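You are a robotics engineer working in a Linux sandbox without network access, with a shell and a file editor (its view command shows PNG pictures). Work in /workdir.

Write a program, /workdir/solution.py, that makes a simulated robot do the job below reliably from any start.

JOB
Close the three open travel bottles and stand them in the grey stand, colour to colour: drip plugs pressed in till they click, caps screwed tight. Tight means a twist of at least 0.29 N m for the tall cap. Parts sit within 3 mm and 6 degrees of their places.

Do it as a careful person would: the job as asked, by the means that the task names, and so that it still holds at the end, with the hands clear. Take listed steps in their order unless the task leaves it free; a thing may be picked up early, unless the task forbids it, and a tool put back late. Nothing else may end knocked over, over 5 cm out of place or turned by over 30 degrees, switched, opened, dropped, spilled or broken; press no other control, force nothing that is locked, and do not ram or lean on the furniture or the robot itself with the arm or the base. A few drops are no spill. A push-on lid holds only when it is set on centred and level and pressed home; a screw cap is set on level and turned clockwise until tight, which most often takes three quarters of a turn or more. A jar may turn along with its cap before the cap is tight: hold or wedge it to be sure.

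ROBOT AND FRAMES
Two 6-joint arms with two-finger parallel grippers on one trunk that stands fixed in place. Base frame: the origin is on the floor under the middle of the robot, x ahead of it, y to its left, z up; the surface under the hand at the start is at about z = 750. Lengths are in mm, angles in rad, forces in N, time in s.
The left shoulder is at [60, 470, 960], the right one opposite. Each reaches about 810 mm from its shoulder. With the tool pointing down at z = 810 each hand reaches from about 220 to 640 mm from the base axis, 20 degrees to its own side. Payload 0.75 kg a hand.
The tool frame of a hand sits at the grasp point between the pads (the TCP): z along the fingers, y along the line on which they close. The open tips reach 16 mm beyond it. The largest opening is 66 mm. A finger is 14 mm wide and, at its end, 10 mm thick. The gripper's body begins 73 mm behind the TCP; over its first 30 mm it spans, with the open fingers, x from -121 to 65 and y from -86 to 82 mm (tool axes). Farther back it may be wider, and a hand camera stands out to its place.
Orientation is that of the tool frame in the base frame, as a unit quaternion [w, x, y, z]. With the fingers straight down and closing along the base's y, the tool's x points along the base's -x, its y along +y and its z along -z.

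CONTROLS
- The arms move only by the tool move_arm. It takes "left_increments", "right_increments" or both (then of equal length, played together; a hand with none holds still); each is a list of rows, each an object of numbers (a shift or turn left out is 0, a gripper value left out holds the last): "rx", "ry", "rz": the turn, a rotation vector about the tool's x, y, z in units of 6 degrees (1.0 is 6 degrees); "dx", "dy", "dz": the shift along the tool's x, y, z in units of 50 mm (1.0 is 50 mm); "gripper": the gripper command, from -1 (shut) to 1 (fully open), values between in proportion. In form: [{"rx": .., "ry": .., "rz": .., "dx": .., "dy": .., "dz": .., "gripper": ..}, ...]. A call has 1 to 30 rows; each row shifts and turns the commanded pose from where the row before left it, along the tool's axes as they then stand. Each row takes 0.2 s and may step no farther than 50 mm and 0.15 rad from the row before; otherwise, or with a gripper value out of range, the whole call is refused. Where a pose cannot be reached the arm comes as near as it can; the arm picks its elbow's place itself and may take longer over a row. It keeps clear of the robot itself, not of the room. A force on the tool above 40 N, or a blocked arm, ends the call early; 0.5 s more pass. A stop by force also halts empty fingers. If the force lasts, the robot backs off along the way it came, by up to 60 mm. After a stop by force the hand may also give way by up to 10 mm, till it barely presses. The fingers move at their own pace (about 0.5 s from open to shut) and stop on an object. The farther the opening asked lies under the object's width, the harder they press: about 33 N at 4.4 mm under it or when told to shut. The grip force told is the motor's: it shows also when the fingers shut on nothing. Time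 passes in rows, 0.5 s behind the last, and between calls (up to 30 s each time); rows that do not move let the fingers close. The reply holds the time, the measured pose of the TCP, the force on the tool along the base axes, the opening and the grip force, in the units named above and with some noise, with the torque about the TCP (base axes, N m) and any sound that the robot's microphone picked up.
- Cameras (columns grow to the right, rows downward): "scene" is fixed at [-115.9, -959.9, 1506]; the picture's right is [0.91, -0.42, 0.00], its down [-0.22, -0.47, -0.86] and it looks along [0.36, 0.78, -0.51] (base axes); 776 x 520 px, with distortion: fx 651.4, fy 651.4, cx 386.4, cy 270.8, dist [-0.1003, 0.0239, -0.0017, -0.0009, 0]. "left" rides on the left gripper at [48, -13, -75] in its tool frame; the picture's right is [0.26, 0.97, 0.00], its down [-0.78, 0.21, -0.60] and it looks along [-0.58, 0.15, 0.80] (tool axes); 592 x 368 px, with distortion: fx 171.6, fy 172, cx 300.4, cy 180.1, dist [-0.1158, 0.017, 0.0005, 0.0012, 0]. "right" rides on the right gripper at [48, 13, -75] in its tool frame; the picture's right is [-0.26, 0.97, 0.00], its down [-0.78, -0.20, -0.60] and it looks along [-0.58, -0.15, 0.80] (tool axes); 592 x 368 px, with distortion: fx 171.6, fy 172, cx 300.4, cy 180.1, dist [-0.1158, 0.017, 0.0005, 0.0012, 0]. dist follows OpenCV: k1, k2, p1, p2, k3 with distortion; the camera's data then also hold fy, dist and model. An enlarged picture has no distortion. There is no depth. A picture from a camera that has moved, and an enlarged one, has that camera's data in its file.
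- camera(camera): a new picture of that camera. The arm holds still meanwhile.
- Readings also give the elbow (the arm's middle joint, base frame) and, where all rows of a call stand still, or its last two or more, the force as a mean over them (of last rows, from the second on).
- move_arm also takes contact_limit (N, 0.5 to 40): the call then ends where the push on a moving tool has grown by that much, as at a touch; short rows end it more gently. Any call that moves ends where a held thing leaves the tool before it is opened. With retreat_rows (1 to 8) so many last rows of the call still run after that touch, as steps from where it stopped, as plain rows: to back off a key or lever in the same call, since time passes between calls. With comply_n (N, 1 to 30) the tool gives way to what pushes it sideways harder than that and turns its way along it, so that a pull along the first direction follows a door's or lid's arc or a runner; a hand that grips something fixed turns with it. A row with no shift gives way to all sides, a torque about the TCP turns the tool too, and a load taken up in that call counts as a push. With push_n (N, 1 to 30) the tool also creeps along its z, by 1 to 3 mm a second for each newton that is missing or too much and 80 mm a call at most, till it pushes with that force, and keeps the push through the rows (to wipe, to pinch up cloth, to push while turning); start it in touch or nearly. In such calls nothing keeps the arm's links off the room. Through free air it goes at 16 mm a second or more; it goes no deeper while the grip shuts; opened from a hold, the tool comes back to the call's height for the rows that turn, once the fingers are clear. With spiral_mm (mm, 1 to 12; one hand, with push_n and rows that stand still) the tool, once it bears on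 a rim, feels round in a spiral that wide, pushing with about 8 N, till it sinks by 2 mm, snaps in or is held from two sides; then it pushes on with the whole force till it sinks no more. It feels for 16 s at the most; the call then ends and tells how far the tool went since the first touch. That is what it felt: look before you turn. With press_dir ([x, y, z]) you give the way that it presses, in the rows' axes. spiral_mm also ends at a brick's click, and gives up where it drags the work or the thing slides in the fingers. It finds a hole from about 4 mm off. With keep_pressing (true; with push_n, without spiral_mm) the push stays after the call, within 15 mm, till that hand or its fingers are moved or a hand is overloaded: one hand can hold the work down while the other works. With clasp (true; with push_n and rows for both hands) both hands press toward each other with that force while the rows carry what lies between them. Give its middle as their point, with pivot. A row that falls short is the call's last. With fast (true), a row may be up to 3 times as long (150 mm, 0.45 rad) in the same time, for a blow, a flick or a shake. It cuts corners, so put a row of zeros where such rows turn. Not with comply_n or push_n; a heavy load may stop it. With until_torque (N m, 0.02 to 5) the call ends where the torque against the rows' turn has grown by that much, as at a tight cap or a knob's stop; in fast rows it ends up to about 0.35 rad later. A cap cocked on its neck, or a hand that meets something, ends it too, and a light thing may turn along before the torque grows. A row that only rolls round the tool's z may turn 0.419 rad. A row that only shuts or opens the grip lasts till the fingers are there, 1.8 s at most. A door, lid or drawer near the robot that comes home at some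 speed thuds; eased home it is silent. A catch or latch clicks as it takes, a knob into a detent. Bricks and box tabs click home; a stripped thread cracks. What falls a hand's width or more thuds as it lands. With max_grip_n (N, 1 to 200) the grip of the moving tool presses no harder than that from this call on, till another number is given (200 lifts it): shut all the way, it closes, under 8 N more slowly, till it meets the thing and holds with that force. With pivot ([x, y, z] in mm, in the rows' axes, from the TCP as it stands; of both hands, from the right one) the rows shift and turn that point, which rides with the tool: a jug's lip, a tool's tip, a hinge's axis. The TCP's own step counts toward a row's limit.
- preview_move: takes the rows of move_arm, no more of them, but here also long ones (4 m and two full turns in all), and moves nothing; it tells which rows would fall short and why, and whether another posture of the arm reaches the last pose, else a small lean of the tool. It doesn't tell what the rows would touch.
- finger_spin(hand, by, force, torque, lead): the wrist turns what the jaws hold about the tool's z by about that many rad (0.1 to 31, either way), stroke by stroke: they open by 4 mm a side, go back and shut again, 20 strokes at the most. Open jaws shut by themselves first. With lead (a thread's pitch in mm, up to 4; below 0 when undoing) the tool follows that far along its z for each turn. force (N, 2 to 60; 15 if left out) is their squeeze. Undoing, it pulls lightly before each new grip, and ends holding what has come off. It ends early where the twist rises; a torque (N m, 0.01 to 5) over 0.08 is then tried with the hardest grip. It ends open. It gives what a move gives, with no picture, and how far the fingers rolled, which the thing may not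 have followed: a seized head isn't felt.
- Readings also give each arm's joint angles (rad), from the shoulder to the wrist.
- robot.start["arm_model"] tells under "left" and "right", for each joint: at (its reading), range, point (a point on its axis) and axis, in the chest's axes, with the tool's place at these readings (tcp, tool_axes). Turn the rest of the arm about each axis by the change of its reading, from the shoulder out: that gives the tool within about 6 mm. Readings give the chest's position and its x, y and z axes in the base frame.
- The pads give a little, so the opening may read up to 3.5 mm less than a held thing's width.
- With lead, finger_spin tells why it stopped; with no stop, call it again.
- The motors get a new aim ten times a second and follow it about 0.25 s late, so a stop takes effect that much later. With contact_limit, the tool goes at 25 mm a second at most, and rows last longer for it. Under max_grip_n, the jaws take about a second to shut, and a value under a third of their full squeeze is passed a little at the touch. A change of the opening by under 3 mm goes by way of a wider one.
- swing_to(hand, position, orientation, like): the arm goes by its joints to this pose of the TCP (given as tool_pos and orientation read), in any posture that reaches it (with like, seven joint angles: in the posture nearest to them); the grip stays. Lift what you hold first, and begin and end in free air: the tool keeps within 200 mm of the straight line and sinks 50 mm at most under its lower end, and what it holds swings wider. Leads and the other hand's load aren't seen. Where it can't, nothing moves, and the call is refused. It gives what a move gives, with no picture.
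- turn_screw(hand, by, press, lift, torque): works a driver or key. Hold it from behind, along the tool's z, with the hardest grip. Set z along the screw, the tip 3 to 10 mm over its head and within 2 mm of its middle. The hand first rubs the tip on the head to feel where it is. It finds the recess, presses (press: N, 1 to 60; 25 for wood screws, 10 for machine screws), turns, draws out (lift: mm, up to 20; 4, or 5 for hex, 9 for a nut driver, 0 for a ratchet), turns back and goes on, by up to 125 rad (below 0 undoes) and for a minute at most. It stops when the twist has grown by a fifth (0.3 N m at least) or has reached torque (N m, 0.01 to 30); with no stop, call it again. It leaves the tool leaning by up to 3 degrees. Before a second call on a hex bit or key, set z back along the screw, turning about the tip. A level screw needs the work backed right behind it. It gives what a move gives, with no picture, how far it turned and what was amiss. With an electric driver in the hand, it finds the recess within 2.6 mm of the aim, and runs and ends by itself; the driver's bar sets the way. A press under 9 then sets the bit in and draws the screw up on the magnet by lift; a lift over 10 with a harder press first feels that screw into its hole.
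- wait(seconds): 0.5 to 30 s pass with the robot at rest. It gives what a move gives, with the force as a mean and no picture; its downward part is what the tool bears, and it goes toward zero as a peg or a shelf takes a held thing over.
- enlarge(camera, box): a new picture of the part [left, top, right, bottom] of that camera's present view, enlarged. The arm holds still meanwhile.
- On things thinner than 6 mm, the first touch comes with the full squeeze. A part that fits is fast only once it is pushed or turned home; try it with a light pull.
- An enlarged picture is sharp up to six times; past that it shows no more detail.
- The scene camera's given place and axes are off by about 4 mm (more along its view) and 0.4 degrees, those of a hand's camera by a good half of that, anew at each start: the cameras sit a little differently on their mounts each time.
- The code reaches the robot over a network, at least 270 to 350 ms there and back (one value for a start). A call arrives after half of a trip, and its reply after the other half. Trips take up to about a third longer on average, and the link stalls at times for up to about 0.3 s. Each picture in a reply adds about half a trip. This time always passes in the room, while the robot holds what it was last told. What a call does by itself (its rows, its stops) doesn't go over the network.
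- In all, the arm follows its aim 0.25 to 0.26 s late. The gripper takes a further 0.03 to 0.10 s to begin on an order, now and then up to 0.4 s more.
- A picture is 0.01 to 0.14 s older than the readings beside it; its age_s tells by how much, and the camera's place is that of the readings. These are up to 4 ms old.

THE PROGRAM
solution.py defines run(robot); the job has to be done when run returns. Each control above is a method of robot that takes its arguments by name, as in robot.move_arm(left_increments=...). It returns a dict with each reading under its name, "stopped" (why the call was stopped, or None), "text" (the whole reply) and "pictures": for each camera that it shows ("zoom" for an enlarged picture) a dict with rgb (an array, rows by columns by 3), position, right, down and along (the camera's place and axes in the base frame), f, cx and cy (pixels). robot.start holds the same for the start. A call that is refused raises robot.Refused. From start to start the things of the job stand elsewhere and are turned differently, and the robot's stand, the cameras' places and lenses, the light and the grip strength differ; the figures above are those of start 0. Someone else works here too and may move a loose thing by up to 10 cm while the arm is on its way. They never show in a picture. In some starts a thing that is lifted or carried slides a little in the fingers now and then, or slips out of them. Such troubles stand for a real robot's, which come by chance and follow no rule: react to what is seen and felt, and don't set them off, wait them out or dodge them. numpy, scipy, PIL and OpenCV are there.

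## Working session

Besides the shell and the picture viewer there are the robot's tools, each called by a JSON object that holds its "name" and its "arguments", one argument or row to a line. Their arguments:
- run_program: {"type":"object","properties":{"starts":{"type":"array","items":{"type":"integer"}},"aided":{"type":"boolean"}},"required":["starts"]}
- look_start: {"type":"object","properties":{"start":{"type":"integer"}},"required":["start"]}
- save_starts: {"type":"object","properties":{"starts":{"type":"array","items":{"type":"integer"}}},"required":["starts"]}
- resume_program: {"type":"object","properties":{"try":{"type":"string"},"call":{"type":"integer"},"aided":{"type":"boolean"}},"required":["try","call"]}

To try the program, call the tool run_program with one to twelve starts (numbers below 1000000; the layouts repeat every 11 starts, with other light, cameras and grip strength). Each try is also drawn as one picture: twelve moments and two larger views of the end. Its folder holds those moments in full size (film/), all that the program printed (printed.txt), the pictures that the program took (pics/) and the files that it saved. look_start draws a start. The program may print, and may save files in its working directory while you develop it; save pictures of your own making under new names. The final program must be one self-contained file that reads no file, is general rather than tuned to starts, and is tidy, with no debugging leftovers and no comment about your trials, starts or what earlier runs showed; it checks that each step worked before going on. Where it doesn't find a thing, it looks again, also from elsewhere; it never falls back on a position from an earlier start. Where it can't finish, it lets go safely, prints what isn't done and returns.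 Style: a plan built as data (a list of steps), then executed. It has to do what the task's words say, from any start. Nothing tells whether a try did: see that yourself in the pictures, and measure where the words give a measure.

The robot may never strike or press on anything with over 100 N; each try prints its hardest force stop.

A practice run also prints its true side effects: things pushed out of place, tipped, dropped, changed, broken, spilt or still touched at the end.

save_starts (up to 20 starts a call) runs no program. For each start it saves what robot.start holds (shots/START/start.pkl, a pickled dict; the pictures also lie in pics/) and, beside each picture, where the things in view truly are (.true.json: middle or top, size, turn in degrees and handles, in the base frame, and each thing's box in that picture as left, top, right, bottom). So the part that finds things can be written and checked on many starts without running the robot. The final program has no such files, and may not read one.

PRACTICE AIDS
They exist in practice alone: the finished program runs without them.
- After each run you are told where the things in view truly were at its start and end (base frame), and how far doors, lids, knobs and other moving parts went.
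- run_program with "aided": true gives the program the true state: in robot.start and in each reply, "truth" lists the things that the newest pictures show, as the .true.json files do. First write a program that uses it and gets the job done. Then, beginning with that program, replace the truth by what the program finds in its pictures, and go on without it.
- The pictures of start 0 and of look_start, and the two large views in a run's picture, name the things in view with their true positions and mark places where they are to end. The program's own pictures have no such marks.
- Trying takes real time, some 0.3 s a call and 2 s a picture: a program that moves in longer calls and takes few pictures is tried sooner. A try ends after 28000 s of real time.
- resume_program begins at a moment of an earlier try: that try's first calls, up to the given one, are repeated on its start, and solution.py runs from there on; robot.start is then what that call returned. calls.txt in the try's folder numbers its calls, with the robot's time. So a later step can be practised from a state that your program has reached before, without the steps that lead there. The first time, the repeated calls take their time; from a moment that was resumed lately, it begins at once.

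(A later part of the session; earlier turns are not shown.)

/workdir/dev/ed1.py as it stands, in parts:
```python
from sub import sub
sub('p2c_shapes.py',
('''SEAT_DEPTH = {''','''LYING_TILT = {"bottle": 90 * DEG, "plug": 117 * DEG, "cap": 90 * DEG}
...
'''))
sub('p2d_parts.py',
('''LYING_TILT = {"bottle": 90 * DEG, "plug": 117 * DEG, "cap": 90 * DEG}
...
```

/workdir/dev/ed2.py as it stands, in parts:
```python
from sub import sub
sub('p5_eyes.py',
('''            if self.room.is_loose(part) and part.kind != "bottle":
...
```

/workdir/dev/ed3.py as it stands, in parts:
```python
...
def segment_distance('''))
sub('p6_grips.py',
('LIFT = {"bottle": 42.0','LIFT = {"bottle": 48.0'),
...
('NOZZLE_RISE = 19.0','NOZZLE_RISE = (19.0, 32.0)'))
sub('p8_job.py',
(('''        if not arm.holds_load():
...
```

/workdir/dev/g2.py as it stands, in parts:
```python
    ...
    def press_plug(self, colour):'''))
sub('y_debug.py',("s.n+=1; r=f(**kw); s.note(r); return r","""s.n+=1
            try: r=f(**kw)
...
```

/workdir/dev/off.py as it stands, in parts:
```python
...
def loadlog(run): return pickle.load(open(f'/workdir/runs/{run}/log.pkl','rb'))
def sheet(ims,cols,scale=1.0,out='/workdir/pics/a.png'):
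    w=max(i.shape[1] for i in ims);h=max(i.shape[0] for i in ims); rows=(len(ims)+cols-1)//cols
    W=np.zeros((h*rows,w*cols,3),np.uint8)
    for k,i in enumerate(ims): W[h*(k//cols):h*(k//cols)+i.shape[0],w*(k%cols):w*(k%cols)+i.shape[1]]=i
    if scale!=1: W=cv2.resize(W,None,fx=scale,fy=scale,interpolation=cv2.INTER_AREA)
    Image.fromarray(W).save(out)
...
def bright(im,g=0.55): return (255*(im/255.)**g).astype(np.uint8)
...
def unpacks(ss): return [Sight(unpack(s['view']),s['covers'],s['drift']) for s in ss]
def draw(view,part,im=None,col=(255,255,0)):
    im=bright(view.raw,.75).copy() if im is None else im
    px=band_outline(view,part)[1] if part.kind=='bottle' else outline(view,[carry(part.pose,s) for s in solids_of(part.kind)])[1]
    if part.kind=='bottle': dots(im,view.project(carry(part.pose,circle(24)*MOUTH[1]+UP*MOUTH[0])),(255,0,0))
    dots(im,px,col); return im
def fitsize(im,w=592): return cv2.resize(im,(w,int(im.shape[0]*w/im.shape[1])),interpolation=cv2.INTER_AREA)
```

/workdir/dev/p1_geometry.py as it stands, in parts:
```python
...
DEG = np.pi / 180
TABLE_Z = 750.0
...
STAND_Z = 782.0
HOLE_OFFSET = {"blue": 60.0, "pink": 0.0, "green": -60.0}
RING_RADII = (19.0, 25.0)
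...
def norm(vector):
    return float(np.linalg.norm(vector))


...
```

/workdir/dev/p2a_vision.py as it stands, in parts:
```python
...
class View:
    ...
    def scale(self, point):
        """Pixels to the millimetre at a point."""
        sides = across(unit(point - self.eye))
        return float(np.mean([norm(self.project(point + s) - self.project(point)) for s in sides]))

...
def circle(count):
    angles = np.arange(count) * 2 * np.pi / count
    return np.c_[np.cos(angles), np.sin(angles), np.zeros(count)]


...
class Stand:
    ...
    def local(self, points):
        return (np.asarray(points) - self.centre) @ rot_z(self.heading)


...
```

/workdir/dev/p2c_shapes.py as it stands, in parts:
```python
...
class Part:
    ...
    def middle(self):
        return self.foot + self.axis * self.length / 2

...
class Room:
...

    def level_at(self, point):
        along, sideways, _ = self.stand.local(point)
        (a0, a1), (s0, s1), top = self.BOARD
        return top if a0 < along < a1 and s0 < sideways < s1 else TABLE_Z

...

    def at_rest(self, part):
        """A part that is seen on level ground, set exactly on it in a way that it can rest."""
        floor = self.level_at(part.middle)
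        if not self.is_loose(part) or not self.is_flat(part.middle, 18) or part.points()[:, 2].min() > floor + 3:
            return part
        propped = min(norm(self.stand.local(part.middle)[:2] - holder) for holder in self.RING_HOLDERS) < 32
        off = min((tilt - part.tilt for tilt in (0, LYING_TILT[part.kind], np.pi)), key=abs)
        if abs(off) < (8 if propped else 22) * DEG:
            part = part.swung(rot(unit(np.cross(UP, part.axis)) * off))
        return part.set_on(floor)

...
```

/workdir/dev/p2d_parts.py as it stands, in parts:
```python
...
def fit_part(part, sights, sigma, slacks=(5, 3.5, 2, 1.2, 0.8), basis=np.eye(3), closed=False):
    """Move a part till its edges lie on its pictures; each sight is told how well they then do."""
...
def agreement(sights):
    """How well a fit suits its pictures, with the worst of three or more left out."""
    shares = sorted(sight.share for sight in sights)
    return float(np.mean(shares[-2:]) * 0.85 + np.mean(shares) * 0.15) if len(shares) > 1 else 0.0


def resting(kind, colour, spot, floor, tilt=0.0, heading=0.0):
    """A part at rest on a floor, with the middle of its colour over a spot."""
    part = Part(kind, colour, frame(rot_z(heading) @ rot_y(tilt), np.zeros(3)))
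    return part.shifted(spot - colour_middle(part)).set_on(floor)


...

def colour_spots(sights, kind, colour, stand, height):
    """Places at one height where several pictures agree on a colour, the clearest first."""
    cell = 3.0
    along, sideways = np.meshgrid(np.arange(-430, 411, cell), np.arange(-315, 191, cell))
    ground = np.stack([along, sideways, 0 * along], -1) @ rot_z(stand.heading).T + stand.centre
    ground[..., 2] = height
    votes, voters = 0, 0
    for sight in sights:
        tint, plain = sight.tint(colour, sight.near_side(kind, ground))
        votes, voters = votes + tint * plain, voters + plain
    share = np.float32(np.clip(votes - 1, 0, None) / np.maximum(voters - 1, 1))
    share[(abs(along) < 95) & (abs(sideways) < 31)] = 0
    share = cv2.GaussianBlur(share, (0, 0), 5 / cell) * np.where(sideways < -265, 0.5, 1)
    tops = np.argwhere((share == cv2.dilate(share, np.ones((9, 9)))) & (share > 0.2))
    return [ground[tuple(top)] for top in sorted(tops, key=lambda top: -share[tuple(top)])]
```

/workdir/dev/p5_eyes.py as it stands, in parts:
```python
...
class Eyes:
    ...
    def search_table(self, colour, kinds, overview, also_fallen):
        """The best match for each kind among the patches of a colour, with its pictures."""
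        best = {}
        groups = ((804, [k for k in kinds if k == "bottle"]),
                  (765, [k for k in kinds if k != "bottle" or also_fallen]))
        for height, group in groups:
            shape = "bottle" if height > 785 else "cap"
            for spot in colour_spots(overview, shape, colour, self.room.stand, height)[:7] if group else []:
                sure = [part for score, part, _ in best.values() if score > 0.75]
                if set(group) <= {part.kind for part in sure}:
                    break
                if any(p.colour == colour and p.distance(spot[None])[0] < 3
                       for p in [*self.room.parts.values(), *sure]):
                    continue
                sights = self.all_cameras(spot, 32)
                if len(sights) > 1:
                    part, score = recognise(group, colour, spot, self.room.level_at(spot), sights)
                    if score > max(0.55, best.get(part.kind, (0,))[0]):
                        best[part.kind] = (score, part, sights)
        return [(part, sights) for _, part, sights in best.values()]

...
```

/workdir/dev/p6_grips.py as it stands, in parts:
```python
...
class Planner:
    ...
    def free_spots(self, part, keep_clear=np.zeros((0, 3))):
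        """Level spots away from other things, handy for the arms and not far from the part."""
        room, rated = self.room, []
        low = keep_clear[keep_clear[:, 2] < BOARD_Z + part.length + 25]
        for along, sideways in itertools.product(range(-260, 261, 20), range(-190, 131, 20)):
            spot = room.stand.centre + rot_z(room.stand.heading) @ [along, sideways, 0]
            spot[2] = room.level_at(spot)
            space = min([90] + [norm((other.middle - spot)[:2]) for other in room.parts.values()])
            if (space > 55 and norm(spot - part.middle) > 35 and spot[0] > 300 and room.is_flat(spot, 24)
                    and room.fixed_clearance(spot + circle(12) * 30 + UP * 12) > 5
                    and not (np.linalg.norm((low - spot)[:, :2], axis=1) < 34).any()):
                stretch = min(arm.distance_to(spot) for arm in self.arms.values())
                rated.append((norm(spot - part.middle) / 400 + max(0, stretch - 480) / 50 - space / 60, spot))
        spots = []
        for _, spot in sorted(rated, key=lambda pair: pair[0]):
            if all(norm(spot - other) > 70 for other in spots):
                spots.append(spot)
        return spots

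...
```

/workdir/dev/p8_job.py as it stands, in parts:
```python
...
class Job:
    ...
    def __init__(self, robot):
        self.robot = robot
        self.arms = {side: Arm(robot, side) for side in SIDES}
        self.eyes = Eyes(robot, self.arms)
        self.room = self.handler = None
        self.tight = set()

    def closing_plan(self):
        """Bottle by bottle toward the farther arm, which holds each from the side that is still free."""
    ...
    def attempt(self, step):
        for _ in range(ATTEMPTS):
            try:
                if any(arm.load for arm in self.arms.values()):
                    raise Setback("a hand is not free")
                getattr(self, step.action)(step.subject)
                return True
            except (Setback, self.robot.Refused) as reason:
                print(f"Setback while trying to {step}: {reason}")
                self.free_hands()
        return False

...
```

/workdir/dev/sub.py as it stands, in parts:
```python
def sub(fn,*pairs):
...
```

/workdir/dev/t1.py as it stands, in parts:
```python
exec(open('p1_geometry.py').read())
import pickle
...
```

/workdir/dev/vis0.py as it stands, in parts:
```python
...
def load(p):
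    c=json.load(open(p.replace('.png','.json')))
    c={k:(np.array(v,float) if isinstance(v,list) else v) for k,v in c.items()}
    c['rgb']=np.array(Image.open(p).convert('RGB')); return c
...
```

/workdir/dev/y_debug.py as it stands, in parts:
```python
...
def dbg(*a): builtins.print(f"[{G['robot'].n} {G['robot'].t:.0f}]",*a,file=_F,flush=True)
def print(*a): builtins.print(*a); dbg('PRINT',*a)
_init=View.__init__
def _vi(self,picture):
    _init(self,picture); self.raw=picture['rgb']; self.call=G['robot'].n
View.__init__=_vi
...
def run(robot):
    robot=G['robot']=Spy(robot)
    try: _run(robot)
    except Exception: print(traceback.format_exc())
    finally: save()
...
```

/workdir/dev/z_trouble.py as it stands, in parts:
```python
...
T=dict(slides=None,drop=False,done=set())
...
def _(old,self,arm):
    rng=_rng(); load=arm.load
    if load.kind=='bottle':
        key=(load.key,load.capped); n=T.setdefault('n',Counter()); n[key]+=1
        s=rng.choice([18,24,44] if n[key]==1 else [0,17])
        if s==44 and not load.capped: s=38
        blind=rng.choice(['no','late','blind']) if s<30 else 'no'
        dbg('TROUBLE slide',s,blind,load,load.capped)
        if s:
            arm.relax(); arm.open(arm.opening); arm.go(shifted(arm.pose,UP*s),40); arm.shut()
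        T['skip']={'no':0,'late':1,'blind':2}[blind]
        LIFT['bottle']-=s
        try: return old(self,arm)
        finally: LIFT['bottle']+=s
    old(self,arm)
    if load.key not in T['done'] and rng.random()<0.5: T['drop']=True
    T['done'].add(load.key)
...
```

```bash
cd /workdir/dev; cat > ed4.py <<'E'
from sub import sub
sub('p2c_shapes.py',
(("    def level_at(self, point):","    def at_rest"),'''    def is_over_stand(self, point):
        along, sideways, _ = self.stand.local(point)
        return abs(along) < STAND_HALF[0] and abs(sideways) < STAND_HALF[1]

    def level_at(self, point):
        along, sideways, _ = self.stand.local(point)
        (a0, a1), (s0, s1), top = self.BOARD
        if self.is_over_stand(point):
            return STAND_Z
        return top if a0 < along < a1 and s0 < sideways < s1 else TABLE_Z

    def is_flat(self, point, radius):
        return len({self.level_at(point + way * radius) for way in circle(8)}) == 1

    def is_loose(self, part):
        """Whether a part rests on the table or the stand, rather than in a hole or on a bottle."""
        return not self.is_over_stand(part.middle) or (part.kind != "bottle" and part.middle[2] < STAND_Z + 25)

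'''))
sub('p1_geometry.py',("HOLE_OFFSET =","STAND_HALF = (95.0, 31.0)\nHOLE_OFFSET ="))
sub('p2d_parts.py',
('    share[(abs(along) < 95) & (abs(sideways) < 31)] = 0\n','    share[((abs(along) < STAND_HALF[0]) & (abs(sideways) < STAND_HALF[1])) != on_stand] = 0\n'),
('def colour_spots(sights, kind, colour, stand, height):','def colour_spots(sights, kind, colour, stand, height, on_stand):'),
('"""Places at one height where several pictures agree on a colour, the clearest first."""','"""Places at one height, on or off the stand, where several pictures agree on a colour; the clearest first."""'))
sub('p5_eyes.py',
(("        best = {}\n        groups","                sure = "),'''        best = {}
        groups = (("bottle", 804, False, [k for k in kinds if k == "bottle"]),
                  ("cap", 765, False, [k for k in kinds if k != "bottle" or also_fallen]),
                  ("cap", 794, True, [k for k in kinds if k != "bottle" and also_fallen and self.room.surveyed]))
        for shape, height, on_stand, group in groups:
            spots = colour_spots(overview, shape, colour, self.room.stand, height, on_stand) if group else []
            for spot in spots[:7]:
'''))
sub('p6_grips.py',("if (space > 55 and norm(spot - part.middle) > 35 and spot[0] > 300 and room.is_flat(spot, 24)\n                    and room",
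"if (space > 55 and norm(spot - part.middle) > 35 and spot[0] > 300\n                    and spot[2] < STAND_Z and room.is_flat(spot, 24)\n                    and room"))
sub('p8_job.py',
("        self.tight = set()\n","        self.tight = set()\n        self.setbacks = (Setback, robot.Refused, ArithmeticError, LookupError, ValueError, cv2.error)\n"),
("except (Setback, self.robot.Refused) as reason","except self.setbacks as reason"))
sub('y_debug.py',
("def print(*a): builtins.print(*a); dbg('PRINT',*a)","""def print(*a):
    import sys
    builtins.print(*a); dbg('PRINT',*a); e=sys.exc_info()[1]
    if e is not None and not isinstance(e,Setback): dbg('TRACE',traceback.format_exc())"""),
("except Exception: print(traceback.format_exc())","except Exception as e: print('CRASH',repr(e))"))
sub('z_trouble.py',
("        s=rng.choice([18,24,44] if n[key]==1 else [0,17])\n","""        T.setdefault('first',key)
        if key==T['first'] and n[key]==1 and not load.capped:
            old(self,arm); T['drop']=True; return
        s=float(rng.choice([0,18,24,44] if n[key]==1 else [0,17]))
"""),("s=38\n","s=38.0\n"),("rng.random()<0.5","rng.random()<0.2"))
E
python3 ed4.py && ./build.sh y_debug.py z_trouble.py; grep -n "colour_spots" *.py | grep -v "^p\|^ed" | head -5; cd /workdir/runs; grep -h "has been moved\|not where it was" 01[3-7]*/printed.txt | sed 's/.*: //' | sort | uniq -c
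```

```text
2711 ../solution.py
e1.py:3:(("    for slacks, keep in (((7, 4, 2), 4)","def colour_spots"),'''    for slacks, keep in (((7, 4, 2), 4), ((4, 3, 2, 1.2, 1), 1), ((1.2, 1), 1)):
      1 the blue bottle is not where it was
      3 the blue plug is not where it was
      3 the green bottle is not where it was
      3 the green cap is not where it was
      1 the green plug is not where it was
```

```bash
cd /workdir/dev; timeout 500 python3 d1.py "[1,6]" 2>&1 | tail -12 | cut -c1-200
```

```text
1 green d725 | b: r g15 lean15 c0.0+0.0 3s | p: r g15 lean15 c0.0+0.6 4s | c: r g30 lean30 c0.1+0.0 1s | SCREW l g74 lean74 c0.0+0.4 hd-60 q5 -0.56 w20 sw90  | HOME r g0 lean0 c0.0+0.0
1 pink d672 | b: r g0 lean0 c0.0+0.0 2s | p*: r g78 lean39 c0.3+0.0 STOP t23 10s | p: r g0 lean0 c0.0+0.7 3s | c: r g30 lean30 c0.0+0.1 2s | SCREW l g74 lean74 c0.0+0.6 hd-60 q5 -0.56 w10 sw60 
1 blue d621 | b: l g15 lean15 c0.0+0.2 2s | p: r g15 lean15 c0.0+0.6 4s | c: r g0 lean0 c0.0+0.0 2s | SCREW l g74 lean74 c0.1+0.2 hd-75 q5 -0.76 w10 sw60 
6 blue d750 | b: l g30 lean30 c0.5+0.2 2s | p: l g0 lean0 c0.0+0.7 2s | c: l g0 lean0 c0.0+0.0 2s | SCREW r g74 lean74 c0.0+0.1 hd60 q5 -0.48 w20 sw90  | HOME l g0 lean0 c0.0+0.0
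6 pink d697 | b: l g0 lean0 c0.0+0.0 2s | p: l g15 lean15 c0.0+0.6 2s | c: r g45 lean45 c0.4+0.0 2s | SCREW r g74 lean74 c0.0+0.1 hd60 q5 -0.48 w10 sw60 
6 green d645 | b: l g0 lean0 c0.0+0.0 2s | p: l g30 lean38 c0.6+0.7 2s | c: r g30 lean30 c0.1+0.0 2s | SCREW r g74 lean74 c0.1+0.0 hd75 q5 -0.70 w10 sw60 
```

{"name": "run_program", "arguments": {
  "starts": [56,59,61,65,57,64],
  "aided": true
}}

```text
start 56: the program ran to its end; ended at 2645 s after 2227 calls; force stops 0; side effects: spilled 13 ml or g; something was spilt; picture: runs/019_start56/film.png
truly, at the start (base frame, mm): blue-banded bottle middle [399.0, 142.0, 796.0], turned 174.0 degrees; pink-banded bottle middle [437.0, -260.0, 802.0], turned -65.0 degrees; green-banded bottle middle [546.0, -169.0, 802.0], turned -29.0 degrees; drip plug middle [447.0, -360.0, 759.0], turned -141.0 degrees; tall cap middle [589.0, -53.0, 766.0], turned -98.0 degrees; drip plug middle [458.0, -42.0, 767.0], turned 66.0 degrees; tall cap middle [313.0, -300.0, 772.0], turned 130.0 degrees; drip plug middle [330.0, -152.0, 767.0], turned -41.0 degrees; tall cap middle [455.0, 64.0, 772.0], turned -22.0 degrees; bottle stand middle [398.0, -111.0, 769.0], turned -90.0 degrees; bottle board middle [433.0, -121.0, 758.0], turned -90.0 degrees; lens box middle [358.0, 385.0, 759.0], turned -86.0 degrees; wipes box middle [463.0, 380.0, 758.0], turned -95.0 degrees
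truly, at the end (base frame, mm): blue-banded bottle middle [399.0, -52.0, 808.0], turned -169.0 degrees; pink-banded bottle middle [398.0, -113.0, 808.0], turned -52.0 degrees; green-banded bottle middle [510.0, -152.0, 774.0], turned -36.0 degrees; drip plug middle [399.0, -52.0, 858.0], turned 29.0 degrees; tall cap middle [604.0, -59.0, 764.0], turned -111.0 degrees; tall cap middle [398.0, -113.0, 856.0], turned 41.0 degrees; drip plug middle [330.0, -152.0, 767.0], turned -41.0 degrees; tall cap middle [455.0, 64.0, 772.0], turned -22.0 degrees; bottle brush middle [428.0, -645.0, 812.0], turned -90.0 degrees; lens box middle [358.0, 385.0, 759.0], turned -86.0 degrees; washed cap middle [361.0, -585.0, 767.0], turned -90.0 degrees; wipes box middle [463.0, 380.0, 758.0], turned -95.0 degrees; short peg middle [468.0, -600.0, 780.0], turned -90.0 degrees; washed cap middle [361.0, -645.0, 767.0], turned -90.0 degrees; long peg middle [543.0, -585.0, 795.0], turned -90.0 degrees; peg board middle [453.0, -645.0, 764.0], turned -90.0 degrees
wn hole: no grip brings the green bottle to its place
Setback while trying to move the green bottle to its own hole: no grip brings the green bottle to its place
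Setback while trying to move the green bottle to its own hole: no grip brings the green bottle to its place
Setback while trying to move the green bottle to its own hole: no grip brings the green bottle to its place
Setback while trying to move the green bottle to its own hole: no grip brings the green bottle to its place
Setback while trying to move the green bottle to its own hole: no grip brings the green bottle to its place
Setback while trying to move the green bottle to its own hole: no grip brings the green bottle to its place
Setback while trying to move the green bottle to its own hole: no grip brings the green bottle to its place
Setback while trying to move the green bottle to its own hole: no grip brings the green bottle to its place
Setback while trying to move the green bottle to its own hole: no grip brings the green bottle to its place
Setback while trying to stand the pink bottle in its hole: the pink bottle has slid out of its grip
Setback while trying to stand the blue bottle in its hole: the blue bottle has slid out of its grip
Setback while trying to set the blue cap on its bottle: the blue cap has slipped out of the fingers
Setback while trying to set the blue cap on its bottle: no grip brings the blue cap to its place
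Setback while trying to set the blue cap on its bottle: no grip brings the blue cap to its place
Setback while trying to set the blue cap on its bottle: no grip brings the blue cap to its place
Setback while trying to set the blue cap on its bottle: no grip brings the blue cap to its place
Setback while trying to set the blue cap on its bottle: no grip brings the blue cap to its place
Setback while trying to set the blue cap on its bottle: no grip brings the blue cap to its place
Setback while trying to set the blue cap on its bottle: no grip brings the blue cap to its place
Setback while trying to set the blue cap on its bottle: no grip brings the blue cap to its place
Setback while trying to set the blue cap on its bottle: no grip brings the blue cap to its place
Not done: stand the green bottle in its hole
Not done: press the green drip plug in till it clicks
Not done: set the green cap on its bottle
Not done: screw the green cap tight
Not done: move the green bottle to its own hole
Not done: set the blue cap on its bottle
Not done: screw the blue cap tight

start 59: the program ran to its end; ended at 1778 s after 1072 calls; force stops 0; side effects: none; picture: runs/019_start59/film.png
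truly, at the start (base frame, mm): blue-banded bottle middle [439.0, 163.0, 796.0], turned -116.0 degrees; pink-banded bottle middle [644.0, -90.0, 796.0], turned 123.0 degrees; green-banded bottle middle [596.0, 128.0, 796.0], turned -35.0 degrees; drip plug middle [526.0, -396.0, 761.0], turned -110.0 degrees; tall cap middle [362.0, 115.0, 766.0], turned -76.0 degrees; drip plug middle [625.0, 8.0, 761.0], turned 39.0 degrees; tall cap middle [325.0, -109.0, 764.0], turned -80.0 degrees; drip plug middle [559.0, -194.0, 767.0], turned 75.0 degrees; tall cap middle [326.0, 14.0, 764.0], turned 82.0 degrees; bottle stand middle [448.0, -111.0, 769.0], turned -90.0 degrees; bottle board middle [483.0, -121.0, 758.0], turned -90.0 degrees; lens box middle [408.0, 385.0, 759.0], turned -86.0 degrees; wipes box middle [513.0, 380.0, 758.0], turned -95.0 degrees
truly, at the end (base frame, mm): blue-banded bottle middle [449.0, -52.0, 808.0], turned -164.0 degrees; pink-banded bottle middle [450.0, -111.0, 808.0], turned 71.0 degrees; green-banded bottle middle [450.0, -171.0, 808.0], turned -4.0 degrees; tall cap middle [449.0, -52.0, 856.0], turned -149.0 degrees; tall cap middle [450.0, -111.0, 856.0], turned -90.0 degrees; tall cap middle [450.0, -171.0, 856.0], turned 48.0 degrees; lens box middle [408.0, 385.0, 759.0], turned -86.0 degrees; washed cap middle [411.0, -585.0, 767.0], turned -90.0 degrees; bottle brush middle [478.0, -645.0, 812.0], turned -90.0 degrees; washed cap middle [411.0, -645.0, 767.0], turned -90.0 degrees; short peg middle [518.0, -600.0, 780.0], turned -90.0 degrees; wipes box middle [513.0, 380.0, 758.0], turned -95.0 degrees; washed cap middle [411.0, -705.0, 767.0], turned -90.0 degrees; long peg middle [593.0, -585.0, 795.0], turned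 -90.0 degrees; peg board middle [503.0, -645.0, 764.0], turned -90.0 degrees; short peg middle [518.0, -690.0, 780.0], turned -90.0 degrees
Setback while trying to stand the green bottle in its hole: the green bottle has slipped out of the fingers
Setback while trying to press the green drip plug in till it clicks: the green plug has slipped out of the fingers
Setback while trying to set the green cap on its bottle: the right arm has no clear way
Setback while trying to move the green bottle to its own hole: the green bottle has slid out of its grip
Setback while trying to stand the pink bottle in its hole: the pink bottle has slid out of its grip
Setback while trying to set the pink cap on its bottle: the pink cap has slipped out of the fingers
All three bottles are closed and stand in their holes.

start 61: the program ran to its end; ended at 1507 s after 940 calls; force stops 0; side effects: spilled 16 ml or g; something was spilt; picture: runs/019_start61/film.png
truly, at the start (base frame, mm): blue-banded bottle middle [626.0, 81.0, 796.0], turned 9.0 degrees; pink-banded bottle middle [524.0, 276.0, 802.0], turned -111.0 degrees; green-banded bottle middle [460.0, 298.0, 802.0], turned 115.0 degrees; drip plug middle [284.0, 259.0, 761.0], turned 180.0 degrees; tall cap middle [486.0, -132.0, 766.0], turned 108.0 degrees; drip plug middle [568.0, -9.0, 764.0], turned -61.0 degrees; tall cap middle [290.0, 81.0, 766.0], turned -6.0 degrees; drip plug middle [550.0, 123.0, 767.0], turned 137.0 degrees; tall cap middle [539.0, -149.0, 766.0], turned -17.0 degrees; bottle stand middle [398.0, 139.0, 769.0], turned -90.0 degrees; bottle board middle [433.0, 129.0, 758.0], turned -90.0 degrees; washed cap middle [361.0, -335.0, 767.0], turned -90.0 degrees;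 bottle brush middle [428.0, -395.0, 812.0], turned -90.0 degrees; short peg middle [468.0, -350.0, 780.0], turned -90.0 degrees; washed cap middle [361.0, -395.0, 767.0], turned -90.0 degrees; long peg middle [543.0, -335.0, 795.0], turned -90.0 degrees
truly, at the end (base frame, mm): blue-banded bottle middle [666.0, 71.0, 768.0], turned 62.0 degrees; pink-banded bottle middle [401.0, 141.0, 808.0], turned -141.0 degrees; green-banded bottle middle [401.0, 82.0, 808.0], turned 72.0 degrees; drip plug middle [284.0, 259.0, 761.0], turned 180.0 degrees; tall cap middle [486.0, -132.0, 766.0], turned 108.0 degrees; tall cap middle [401.0, 141.0, 856.0], turned -81.0 degrees; tall cap middle [401.0, 82.0, 856.0], turned -25.0 degrees; bottle brush middle [428.0, -395.0, 812.0], turned -90.0 degrees; washed cap middle [361.0, -455.0, 767.0], turned -90.0 degrees; washed cap middle [361.0, -395.0, 767.0], turned -90.0 degrees; short peg middle [468.0, -440.0, 780.0], turned -90.0 degrees; washed cap middle [361.0, -335.0, 767.0], turned -90.0 degrees; short peg middle [468.0, -350.0, 780.0], turned -90.0 degrees; peg board middle [453.0, -395.0, 764.0], turned -90.0 degrees; long peg middle [543.0, -455.0, 795.0], turned -90.0 degrees; lens box middle [358.0, 635.0, 759.0], turned -86.0 degrees
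Setback while trying to stand the blue bottle in its hole: the blue bottle keeps catching on the rim
Setback while freeing the hands: the blue bottle is not where it was
Setback while trying to stand the blue bottle in its hole: no grip brings the blue bottle to its place
Setback while trying to stand the blue bottle in its hole: no grip brings the blue bottle to its place
Setback while trying to stand the blue bottle in its hole: no grip brings the blue bottle to its place
Setback while trying to stand the blue bottle in its hole: no grip brings the blue bottle to its place
Setback while trying to stand the blue bottle in its hole: no grip brings the blue bottle to its place
Setback while trying to stand the blue bottle in its hole: no grip brings the blue bottle to its place
Setback while trying to stand the blue bottle in its hole: no grip brings the blue bottle to its place
Setback while trying to stand the blue bottle in its hole: no grip brings the blue bottle to its place
Setback while trying to stand the blue bottle in its hole: no grip brings the blue bottle to its place
Setback while trying to move the blue bottle to its own hole: no grip brings the blue bottle to its place
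Setback while trying to move the blue bottle to its own hole: no grip brings the blue bottle to its place
Setback while trying to move the blue bottle to its own hole: no grip brings the blue bottle to its place
Setback while trying to move the blue bottle to its own hole: no grip brings the blue bottle to its place
Setback while trying to move the blue bottle to its own hole: no grip brings the blue bottle to its place
Setback while trying to move the blue bottle to its own hole: no grip brings the blue bottle to its place
Setback while trying to move the blue bottle to its own hole: no grip brings the blue bottle to its place
Setback while trying to move the blue bottle to its own hole: no grip brings the blue bottle to its place
Setback while trying to move the blue bottle to its own hole: no grip brings the blue bottle to its place
Setback while trying to move the blue bottle to its own hole: no grip brings the blue bottle to its place
Setback while trying to stand the pink bottle in its hole: the pink bottle has slid out of its grip
Not done: stand the blue bottle in its hole
Not done: press the blue drip plug in till it clicks
Not done: set the blue cap on its bottle
Not done: screw the blue cap tight
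Not done: move the blue bottle to its own hole

start 65: the program ran to its end; ended at 1773 s after 1046 calls; force stops 0; side effects: none; picture: runs/019_start65/film.png
truly, at the start (base frame, mm): blue-banded bottle middle [593.0, -108.0, 796.0], turned -132.0 degrees; pink-banded bottle middle [535.0, 229.0, 802.0], turned 144.0 degrees; green-banded bottle middle [540.0, 77.0, 802.0], turned 129.0 degrees; drip plug middle [414.0, -110.0, 759.0], turned -34.0 degrees; tall cap middle [463.0, 21.0, 772.0], turned 98.0 degrees; drip plug middle [518.0, 175.0, 767.0], turned 97.0 degrees; tall cap middle [465.0, 94.0, 772.0], turned 67.0 degrees; drip plug middle [498.0, -103.0, 759.0], turned -17.0 degrees; tall cap middle [316.0, 29.0, 772.0], turned -57.0 degrees; bottle stand middle [398.0, 139.0, 769.0], turned -90.0 degrees; bottle board middle [433.0, 129.0, 758.0], turned -90.0 degrees; washed cap middle [361.0, -335.0, 767.0], turned -90.0 degrees; bottle brush middle [428.0, -395.0, 812.0], turned -90.0 degrees; short peg middle [468.0, -350.0, 780.0], turned -90.0 degrees; washed cap middle [361.0, -395.0, 767.0], turned -90.0 degrees; peg board middle [453.0, -395.0, 764.0], turned -90.0 degrees
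truly, at the end (base frame, mm): blue-banded bottle middle [400.0, 200.0, 808.0], turned -19.0 degrees; pink-banded bottle middle [401.0, 141.0, 808.0], turned 92.0 degrees; green-banded bottle middle [401.0, 81.0, 808.0], turned -148.0 degrees; tall cap middle [400.0, 200.0, 856.0], turned 19.0 degrees; tall cap middle [401.0, 141.0, 856.0], turned 74.0 degrees; tall cap middle [401.0, 81.0, 856.0], turned -175.0 degrees; bottle brush middle [428.0, -395.0, 812.0], turned -90.0 degrees; washed cap middle [361.0, -455.0, 767.0], turned -90.0 degrees; washed cap middle [361.0, -395.0, 767.0], turned -90.0 degrees; short peg middle [468.0, -440.0, 780.0], turned -90.0 degrees; washed cap middle [361.0, -335.0, 767.0], turned -90.0 degrees; short peg middle [468.0, -350.0, 780.0], turned -90.0 degrees; peg board middle [453.0, -395.0, 764.0], turned -90.0 degrees; long peg middle [543.0, -455.0, 795.0], turned -90.0 degrees; long peg middle [543.0, -395.0, 795.0], turned -90.0 degrees; lens box middle [358.0, 635.0, 759.0], turned -86.0 degrees
Setback while trying to stand the blue bottle in its hole: the blue bottle has slipped out of the fingers
Setback while trying to move the blue bottle to its own hole: the blue bottle has slid out of its grip
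Setback while trying to press the pink drip plug in till it clicks: the pink plug has slipped out of the fingers
Setback while trying to set the pink cap on its bottle: the pink cap has slipped out of the fingers
All three bottles are closed and stand in their holes.

start 57: the program ran to its end; ended at 1372 s after 875 calls; force stops 0; side effects: none; picture: runs/019_start57/film.png
truly, at the start (base frame, mm): blue-banded bottle middle [423.0, 88.0, 802.0], turned 103.0 degrees; pink-banded bottle middle [513.0, 137.0, 802.0], turned -147.0 degrees; green-banded bottle middle [585.0, -69.0, 796.0], turned 155.0 degrees; drip plug middle [638.0, -265.0, 761.0], turned -88.0 degrees; tall cap middle [459.0, -116.0, 772.0], turned -99.0 degrees; drip plug middle [498.0, -182.0, 767.0], turned 104.0 degrees; tall cap middle [586.0, 31.0, 766.0], turned 61.0 degrees; drip plug middle [411.0, -359.0, 761.0], turned -115.0 degrees; tall cap middle [295.0, -86.0, 770.0], turned -10.0 degrees; bottle stand middle [398.0, -61.0, 769.0], turned -90.0 degrees; bottle board middle [433.0, -71.0, 758.0], turned -90.0 degrees; lens box middle [358.0, 435.0, 759.0], turned -86.0 degrees; wipes box middle [463.0, 430.0, 758.0], turned -95.0 degrees
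truly, at the end (base frame, mm): blue-banded bottle middle [401.0, -4.0, 808.0], turned 119.0 degrees; pink-banded bottle middle [401.0, -64.0, 808.0], turned -156.0 degrees; green-banded bottle middle [401.0, -124.0, 808.0], turned 78.0 degrees; tall cap middle [401.0, -4.0, 856.0], turned 79.0 degrees; tall cap middle [401.0, -64.0, 856.0], turned -42.0 degrees; tall cap middle [401.0, -124.0, 856.0], turned -17.0 degrees; bottle brush middle [428.0, -595.0, 812.0], turned -90.0 degrees; washed cap middle [361.0, -535.0, 767.0], turned -90.0 degrees; lens box middle [358.0, 435.0, 759.0], turned -86.0 degrees; washed cap middle [361.0, -595.0, 767.0], turned -90.0 degrees; short peg middle [468.0, -550.0, 780.0], turned -90.0 degrees; wipes box middle [463.0, 430.0, 758.0], turned -95.0 degrees; long peg middle [543.0, -535.0, 795.0], turned -90.0 degrees; washed cap middle [361.0, -655.0, 767.0], turned -90.0 degrees; peg board middle [453.0, -595.0, 764.0], turned -90.0 degrees; long peg middle [543.0, -595.0, 795.0], turned -90.0 degrees
Setback while trying to stand the green bottle in its hole: the green bottle has slipped out of the fingers
Setback while trying to press the pink drip plug in till it clicks: the pink plug has slipped out of the fingers
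Setback while trying to stand the blue bottle in its hole: the blue bottle has slid out of its grip
All three bottles are closed and stand in their holes.

start 64: the program ran to its end; ended at 1305 s after 721 calls; force stops 0; side effects: none; picture: runs/019_start64/film.png
truly, at the start (base frame, mm): blue-banded bottle middle [577.0, 123.0, 796.0], turned -132.0 degrees; pink-banded bottle middle [362.0, 310.0, 796.0], turned -84.0 degrees; green-banded bottle middle [544.0, 270.0, 796.0], turned 147.0 degrees; drip plug middle [518.0, 66.0, 767.0], turned -14.0 degrees; tall cap middle [468.0, 82.0, 772.0], turned 12.0 degrees; drip plug middle [344.0, -207.0, 759.0], turned 9.0 degrees; tall cap middle [618.0, -183.0, 766.0], turned 50.0 degrees; drip plug middle [604.0, -2.0, 761.0], turned -81.0 degrees; tall cap middle [479.0, -269.0, 766.0], turned 164.0 degrees; bottle stand middle [398.0, 39.0, 769.0], turned -90.0 degrees; bottle board middle [433.0, 29.0, 758.0], turned -90.0 degrees
truly, at the end (base frame, mm): blue-banded bottle middle [402.0, 102.0, 808.0], turned -123.0 degrees; pink-banded bottle middle [401.0, 42.0, 808.0], turned -117.0 degrees; green-banded bottle middle [401.0, -18.0, 808.0], turned 103.0 degrees; tall cap middle [402.0, 102.0, 856.0], turned -129.0 degrees; tall cap middle [401.0, 42.0, 856.0], turned 2.0 degrees; drip plug middle [604.0, -2.0, 761.0], turned -81.0 degrees; tall cap middle [479.0, -269.0, 766.0], turned 164.0 degrees; bottle brush middle [428.0, -495.0, 812.0], turned -90.0 degrees; washed cap middle [361.0, -495.0, 767.0], turned -90.0 degrees; washed cap middle [361.0, -435.0, 767.0], turned -90.0 degrees; lens box middle [358.0, 535.0, 759.0], turned -86.0 degrees; washed cap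 middle [361.0, -555.0, 767.0], turned -90.0 degrees; short peg middle [468.0, -450.0, 780.0], turned -90.0 degrees; short peg middle [468.0, -540.0, 780.0], turned -90.0 degrees; wipes box middle [463.0, 530.0, 758.0], turned -95.0 degrees; peg board middle [453.0, -495.0, 764.0], turned -90.0 degrees
Setback while trying to stand the blue bottle in its hole: the blue bottle has slipped out of the fingers
Setback while trying to press the green drip plug in till it clicks: no grip brings the green plug to its place
Setback while trying to press the green drip plug in till it clicks: no grip brings the green plug to its place
Setback while trying to press the green drip plug in till it clicks: no grip brings the green plug to its place
Setback while trying to press the green drip plug in till it clicks: no grip brings the green plug to its place
Setback while trying to press the green drip plug in till it clicks: no grip brings the green plug to its place
Setback while trying to press the green drip plug in till it clicks: no grip brings the green plug to its place
Setback while trying to press the green drip plug in till it clicks: no grip brings the green plug to its place
Setback while trying to press the green drip plug in till it clicks: no grip brings the green plug to its place
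Setback while trying to press the green drip plug in till it clicks: no grip brings the green plug to its place
Setback while trying to press the green drip plug in till it clicks: no grip brings the green plug to its place
Not done: press the green drip plug in till it clicks
Not done: set the green cap on its bottle
Not done: screw the green cap tight
```

```bash
cd /workdir/runs; grep -v " go \|swing\|  rec " 019_start64/debug.txt | grep -n "green plug\|STEP" | cut -c1-210 | head -30
```

```text
1:[0 0] STEP find the stand
2:[3 4] STEP tie the left hand and its camera to the stand
4:[32 68] STEP tie the right hand and its camera to the stand
6:[63 143] STEP find the bottles, plugs and caps
13:[111 193]    found the green plug at [606.4  -0.6 759. ] tilt 117.0 az 13 | err [ 0.5 -0.  -2. ] tilt 0 yaw -81
17:[111 193] STEP stand the blue bottle in its hole
41:[198 330] STEP press the blue drip plug in till it clicks
54:[238 389] STEP set the blue cap on its bottle
65:[273 439] STEP screw the blue cap tight
80:[354 568] STEP stand the pink bottle in its hole
92:[401 640] STEP press the pink drip plug in till it clicks
117:[473 781] STEP set the pink cap on its bottle
133:[521 852] STEP screw the pink cap tight
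150:[614 992] STEP stand the green bottle in its hole
163:[668 1081] STEP press the green drip plug in till it clicks
164:[671 1081] PRINT Setback while trying to press the green drip plug in till it clicks: no grip brings the green plug to its place
165:[677 1108] PRINT Setback while trying to press the green drip plug in till it clicks: no grip brings the green plug to its place
166:[682 1129] PRINT Setback while trying to press the green drip plug in till it clicks: no grip brings the green plug to its place
167:[687 1148] PRINT Setback while trying to press the green drip plug in till it clicks: no grip brings the green plug to its place
168:[692 1169] PRINT Setback while trying to press the green drip plug in till it clicks: no grip brings the green plug to its place
169:[697 1190] PRINT Setback while trying to press the green drip plug in till it clicks: no grip brings the green plug to its place
170:[702 1211] PRINT Setback while trying to press the green drip plug in till it clicks: no grip brings the green plug to its place
171:[707 1232] PRINT Setback while trying to press the green drip plug in till it clicks: no grip brings the green plug to its place
172:[712 1255] PRINT Setback while trying to press the green drip plug in till it clicks: no grip brings the green plug to its place
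173:[717 1278] PRINT Setback while trying to press the green drip plug in till it clicks: no grip brings the green plug to its place
```

```bash
cd /workdir/runs; grep -v "swing\|  rec " 019_start61/debug.txt | awk '/STEP stand the blue/,/not where it was/' | grep -v "      go" | cut -c1-190 | head -60
```

```text
[98 147] STEP stand the blue bottle in its hole
[101 147] PLAN toward_seat the blue bottle left g30 lean 30 hd -30 c 0.7+0.2 to [401.3 141.5 762. ] g30 sweep 0 []
[102 186]   go  close_in
[105 191]   fit l 1.00 d [-2.2 -3.1 -1.4] the blue bottle at [627.1  81.5 794.6] tilt 0.5 az 17 | err [-2.3 -2.5 -1.4] tilt 0 yaw 9
[108 196]   fit l 0.93 d [-0.  -0.5 -0.2] the blue bottle at [627.1  81.  794.4] tilt 0.7 az 17 | err [-2.3 -3.  -1.6] tilt 0 yaw 9
[111 201]     shut l 33.6 29.9
[113 204]   load 0.97/1 dfoot [-0.7 -0.1  0.5] dtilt 0.2 w 33.6 the blue bottle at [627.2  80.7 838.6] tilt 0.9 az -50 | err [-0.2 -3.3 -2.4] tilt 0 yaw 9
[114 206] TROUBLE drop the blue bottle at [604.5  78.9 841.3] tilt 1.6 az -55 | err [-23.   -5.    0.3] tilt 0 yaw 9
[116 210]     shut l 21.4 30.2
[118 213]   load 0.16/10 dfoot [0. 0. 0.] dtilt 0.0 w 21.5 the blue bottle at [405.7 140.5 858.8] tilt 0.3 az 146 | err [-23.6   3.   40.8] tilt 34 yaw 27
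[119 213]   seat [400.1 137.3 762. ] stand [400.1 137.3] 89.9
[119 213]   go  line_up
[134 235]    line_up -> rise 23.1 F [ 0.7 -0.7  1. ] off [0.2 0.5]
[134 235]   go  sink
[136 237]    sink -> rise 18.2 F [-0.1  0.4  5.1] off [ 2.  -0.8]
[141 244]   load 0.09/10 dfoot [0. 0. 0.] dtilt 0.0 w 21.4 the blue bottle at [401.2 141.5 857.3] tilt 0.3 az 12 | err [-35.9  10.2  28.3] tilt 59 yaw 39
[142 244]   seat [399.4 137.4 762. ] stand [399.4 137.4] 89.9
[142 244]   go  line_up
[147 252]    line_up -> rise 23.9 F [-0.1  0.   2.1] off [-0.1  0.1]
[147 252]   go  sink
[149 254]    sink -> rise 18.4 F [0.2 0.9 4.9] off [ 2.1 -1.3]
[153 259]   load 0.13/10 dfoot [0. 0. 0.] dtilt 0.0 w 21.4 the blue bottle at [401.6 140.1 858. ] tilt 0.1 az -40 | err [-34.7   9.7  28. ] tilt 59 yaw 38
[154 259]   seat [399.4 137.1 762. ] stand [399.4 137.1] 89.9
[154 259]   go  line_up
[164 274]    line_up -> rise 22.4 F [ 0.8 -0.4  1.1] off [-0.1 -0. ]
[164 274]   go  sink
[166 276]    sink -> rise 18.1 F [0.5 0.6 5.1] off [ 1.9 -1.2]
[170 281]   load 0.08/10 dfoot [0. 0. 0.] dtilt 0.0 w 21.4 the blue bottle at [400.5 142.2 856.1] tilt 0.2 az -21 | err [-35.   10.1  27.1] tilt 59 yaw 39
[171 281]   seat [399.2 137.1 762. ] stand [399.2 137.1] 89.9
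[171 281]   go  line_up
[186 303]    line_up -> rise 22.2 F [-1.3  0.   1.2] off [-0.7 -0. ]
[186 303]   go  sink
[189 307]    sink -> rise 13.9 F [0.7 0.7 5.6] off [ 4.5 -1.3]
[193 312]   load 0.07/10 dfoot [0. 0. 0.] dtilt 0.0 w 21.4 the blue bottle at [400.1 140.8 856.7] tilt 0.3 az -19 | err [-35.1  10.7  26.7] tilt 61 yaw 40
[194 312]   seat [399.5 137.2 762. ] stand [399.5 137.2] 89.9
[194 312]   go  line_up
[209 334]    line_up -> rise 22.5 F [1.  0.  0.9] off [1.2 0.7]
[209 334]   go  sink
[212 338]    sink -> rise 13.7 F [-1.   0.4  6.4] off [2.4 0. ]
[216 343]   load 0.09/10 dfoot [0. 0. 0.] dtilt 0.0 w 21.4 the blue bottle at [401.9 140.4 858.7] tilt 0.3 az -179 | err [-37.6  10.3  23.7] tilt 65 yaw 44
[217 343]   seat [399.3 137.2 762. ] stand [399.3 137.2] 89.9
[217 343]   go  line_up
[232 365]    line_up -> rise 22.9 F [-0.5  0.2  1.7] off [ 0.7 -0. ]
[232 365]   go  sink
[235 369]    sink -> rise 13.8 F [0.1 1.4 5.3] off [ 1.9 -1.3]
[240 375]   load 0.10/10 dfoot [0. 0. 0.] dtilt 0.0 w 21.4 the blue bottle at [401.1 141.1 856.6] tilt 0.3 az -3 | err [-37.2  10.9  24.6] tilt 64 yaw 43
[241 375]   seat [399.4 137.4 762. ] stand [399.4 137.4] 89.9
[241 375]   go  line_up
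[246 383]    line_up -> rise 23.1 F [-0.2 -0.7  1.6] off [-0.4 -0.4]
[246 383]   go  sink
[250 388]    sink -> rise 11.1 F [ 0.8 -0.4  6.8] off [ 2.8 -1.9]
[254 393]   load 0.09/10 dfoot [0. 0. 0.] dtilt 0.0 w 21.4 the blue bottle at [401.5 141.3 858. ] tilt 0.2 az -30 | err [-37.9  10.9  23. ] tilt 66 yaw 45
[255 393]   seat [399.1 137.4 762. ] stand [399.1 137.4] 89.8
[255 393]   go  line_up
[270 415]    line_up -> rise 23.3 F [ 0.5 -0.3  1.8] off [ 0.2 -0.1]
[270 415]   go  sink
[275 421]    sink -> rise 5.0 F [-1.4  1.7  6.9] off [ 1.5 -1.6]
[279 426]   load 0.10/10 dfoot [0. 0. 0.] dtilt 0.0 w 21.5 the blue bottle at [401.4 140.9 858.4] tilt 0.3 az 38 | err [-39.8  11.5  15.4] tilt 77 yaw 57
[280 426]   seat [399.3 137.1 762. ] stand [399.3 137.1] 89.8
[280 426]   go  line_up
```

```bash
cd /workdir/runs; grep "  rec " 019_start64/debug.txt | cut -c1-210 | head -14; cd ../dev; cat off.py; cat f1.py
```

```text
[73 155]   rec [468.6  81.  804. ] 0.09 n=3 the blue bottle at [455.4  62.4 799.7] tilt 0.3 az 11 | err [-123.3  -61.5    3.7] tilt 0 yaw -132
[76 155]   rec [573.4 123.4 804. ] 1.00 n=3 the blue bottle at [578.4 124.3 796. ] tilt 0.2 az 63 | err [-0.1 -0.1 -0. ] tilt 0 yaw -132
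[79 155]   rec [468.6  81.  765. ] 0.67 n=3 the blue cap at [471.   83.3 769.8] tilt 1.1 az -96 | err [ 1.4  0.3 -2.2] tilt 0 yaw 12
[82 155]   rec [519.6  66.2 765. ] 0.85 n=3 the blue plug at [521.5  67.3 763.9] tilt 1.2 az 168 | err [ 1.9  0.1 -3.1] tilt 0 yaw -14
[85 155]   rec [ 616.5 -179.5  804. ] 0.14 n=3 the pink bottle at [ 609.9 -183.9  791.6] tilt 0.3 az 37 | err [ 245.5 -495.4   -4.4] tilt 0 yaw -84
[87 155]   rec [ 346.5 -204.4  804. ] 0.14 n=2 the pink bottle at [ 345.3 -193.9  797.2] tilt 0.6 az -167 | err [ -19.3 -504.5    1.2] tilt 0 yaw -84
[89 155]   rec [359.8 311.6 804. ] 0.90 n=2 the pink bottle at [361.8 311.4 796.6] tilt 0.3 az 47 | err [-1.   0.8  0.6] tilt 0 yaw -84
[92 155]   rec [ 619.5 -182.5  765. ] 0.89 n=3 the pink cap at [ 622.5 -182.9  763.7] tilt 1.4 az 153 | err [ 2.  -1.4 -2.3] tilt 0 yaw 50
[94 155]   rec [ 346.5 -204.4  765. ] 0.94 n=2 the pink plug at [ 347.7 -206.8  754.5] tilt 118.6 az -86 | err [ 1.1 -0.4 -4.5] tilt 117 yaw 9
[97 155]   rec [542.9 270.3 804. ] 0.99 n=3 the green bottle at [545.8 271.3 795. ] tilt 0.1 az 52 | err [ 0.9  0.1 -1. ] tilt 0 yaw 147
[100 155]   rec [ 478.8 -267.   765. ] 0.83 n=3 the green cap at [ 482.1 -269.9  765.3] tilt 1.1 az 111 | err [ 0.3 -1.9 -0.7] tilt 0 yaw 164
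[103 155]   rec [566.8 318.3 765. ] 0.23 n=3 the green plug at [565.2 314.1 755.8] tilt 133.6 az 93 | err [ 46.4 246.8 -11.2] tilt 0 yaw -14
[111 193]   rec [606.9 -11.5 765. ] 0.64 n=3 the green plug at [606.4  -0.6 757.4] tilt 129.8 az 13 | err [ 0.5 -0.  -3.6] tilt 0 yaw -81
[122 205]   rec [468.6  81.  765. ] 0.68 n=3 the blue cap at [470.8  83.1 770.3] tilt 1.0 az -94 | err [ 1.3  0.1 -1.7] tilt 0 yaw 12
import glob,pickle,json,time,sys
for _f in sorted(glob.glob('/workdir/dev/p[0-9]*.py')): exec(compile(open(_f).read(),_f,'exec'))
from PIL import Image
np.set_printoptions(suppress=True,precision=2,linewidth=200)
def mkview(d):
    T=d['told']; pic=dict(rgb=d['rgb'],f=d['focal'][0],fy=d['focal'][1],cx=d['middle'][0],cy=d['middle'][1],dist=d['dist'],position=T[:3,3],right=T[:3,0],down=T[:3,1],along=T[:3,2])
    v=View(pic); v.pose=d['pose']; v.tool=d['tool']; v.raw=d['rgb']; v.d=d; return v
def loadlog(run): return pickle.load(open(f'/workdir/runs/{run}/log.pkl','rb'))
def sheet(ims,cols,scale=1.0,out='/workdir/pics/a.png'):
    w=max(i.shape[1] for i in ims);h=max(i.shape[0] for i in ims); rows=(len(ims)+cols-1)//cols
    W=np.zeros((h*rows,w*cols,3),np.uint8)
    for k,i in enumerate(ims): W[h*(k//cols):h*(k//cols)+i.shape[0],w*(k%cols):w*(k%cols)+i.shape[1]]=i
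    if scale!=1: W=cv2.resize(W,None,fx=scale,fy=scale,interpolation=cv2.INTER_AREA)
    Image.fromarray(W).save(out)
def dots(im,px,col=(255,255,0),r=1):
    for p in np.reshape(px,(-1,2)):
        if np.isfinite(p).all() and abs(p).max()<5000: cv2.circle(im,(int(p[0]*8),int(p[1]*8)),int(r*8),col,-1,cv2.LINE_AA,3)
def bright(im,g=0.55): return (255*(im/255.)**g).astype(np.uint8)
def unpack(d):
    d=dict(d); d['rgb']=cv2.imdecode(d['jpg'],1); return mkview(d)
def unpacks(ss): return [Sight(unpack(s['view']),s['covers'],s['drift']) for s in ss]
def draw(view,part,im=None,col=(255,255,0)):
    im=bright(view.raw,.75).copy() if im is None else im
    px=band_outline(view,part)[1] if part.kind=='bottle' else outline(view,[carry(part.pose,s) for s in solids_of(part.kind)])[1]
    if part.kind=='bottle': dots(im,view.project(carry(part.pose,circle(24)*MOUTH[1]+UP*MOUTH[0])),(255,0,0))
    dots(im,px,col); return im
def fitsize(im,w=592): return cv2.resize(im,(w,int(im.shape[0]*w/im.shape[1])),interpolation=cv2.INTER_AREA)
from off import *
run=sys.argv[1]; calls=[int(c) for c in sys.argv[2:]]
L=loadlog(run); ims=[]
for e in L:
    if e['tag'] in('fit','load') and e['sight']['view']['call'] in calls:
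        s=unpacks([e['sight']])[0]; v=s.view
        im=draw(v,Part(*e['prior']),col=(255,0,0))
        if e['seen']: draw(v,Part(*e['seen']),im)
        for h in s.covers:
            cv2.polylines(im,[np.int32(h[1]).reshape(-1,1,2)],True,(0,255,255),1)
        cv2.putText(im,f"{v.d['call']} {e['share']:.2f}",(5,20),0,0.7,(255,255,255),2)
        ims.append(fitsize(im))
sheet(ims,2)
```

```bash
cd /workdir/dev; cat > m1.py <<'E'
from off import *
L=loadlog('019_start64'); ims=[]
e=[e for e in L if e['tag']=='rec' and e['colour']=='green' and abs(e['score']-0.64)<0.01][0]
S=unpacks(e['sights']); p=Part('plug','green',e['pose'])
st=resting('plug','green',np.array([606,-0.6,760]),750)
f=fit_part(st,S,[6,6,3,.25,.25,.35],(4,3,2,1.2,1)); print(agreement(S),[s.share for s in S],f.middle,f.tilt/DEG)
for s in S:
    im=draw(s.view,p,col=(255,0,0)); draw(s.view,f,im); ims.append(fitsize(im)); print(s.view.scale(p.middle), s.view.eye)
for k,o in enumerate(e for e in L if e['tag']=='overview'):
    if k==0: ims+= [fitsize(bright(s.view.raw,.75)) for s in unpacks(o['sights'])]
sheet(ims,3,0.8)
E
python3 m1.py
```

```text
0.8812313432835821 [np.float64(0.0), np.float64(0.9), np.float64(0.9552238805970149)] [606.04   0.94 759.91] 1.0936443745573905
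2.139051385503815 [ 367.79  311.18 1089.4 ]
2.312257095656106 [ 367.71 -230.21 1092.14]
3.1828125366709057 [ 318.8  -477.39 1558.53]
```

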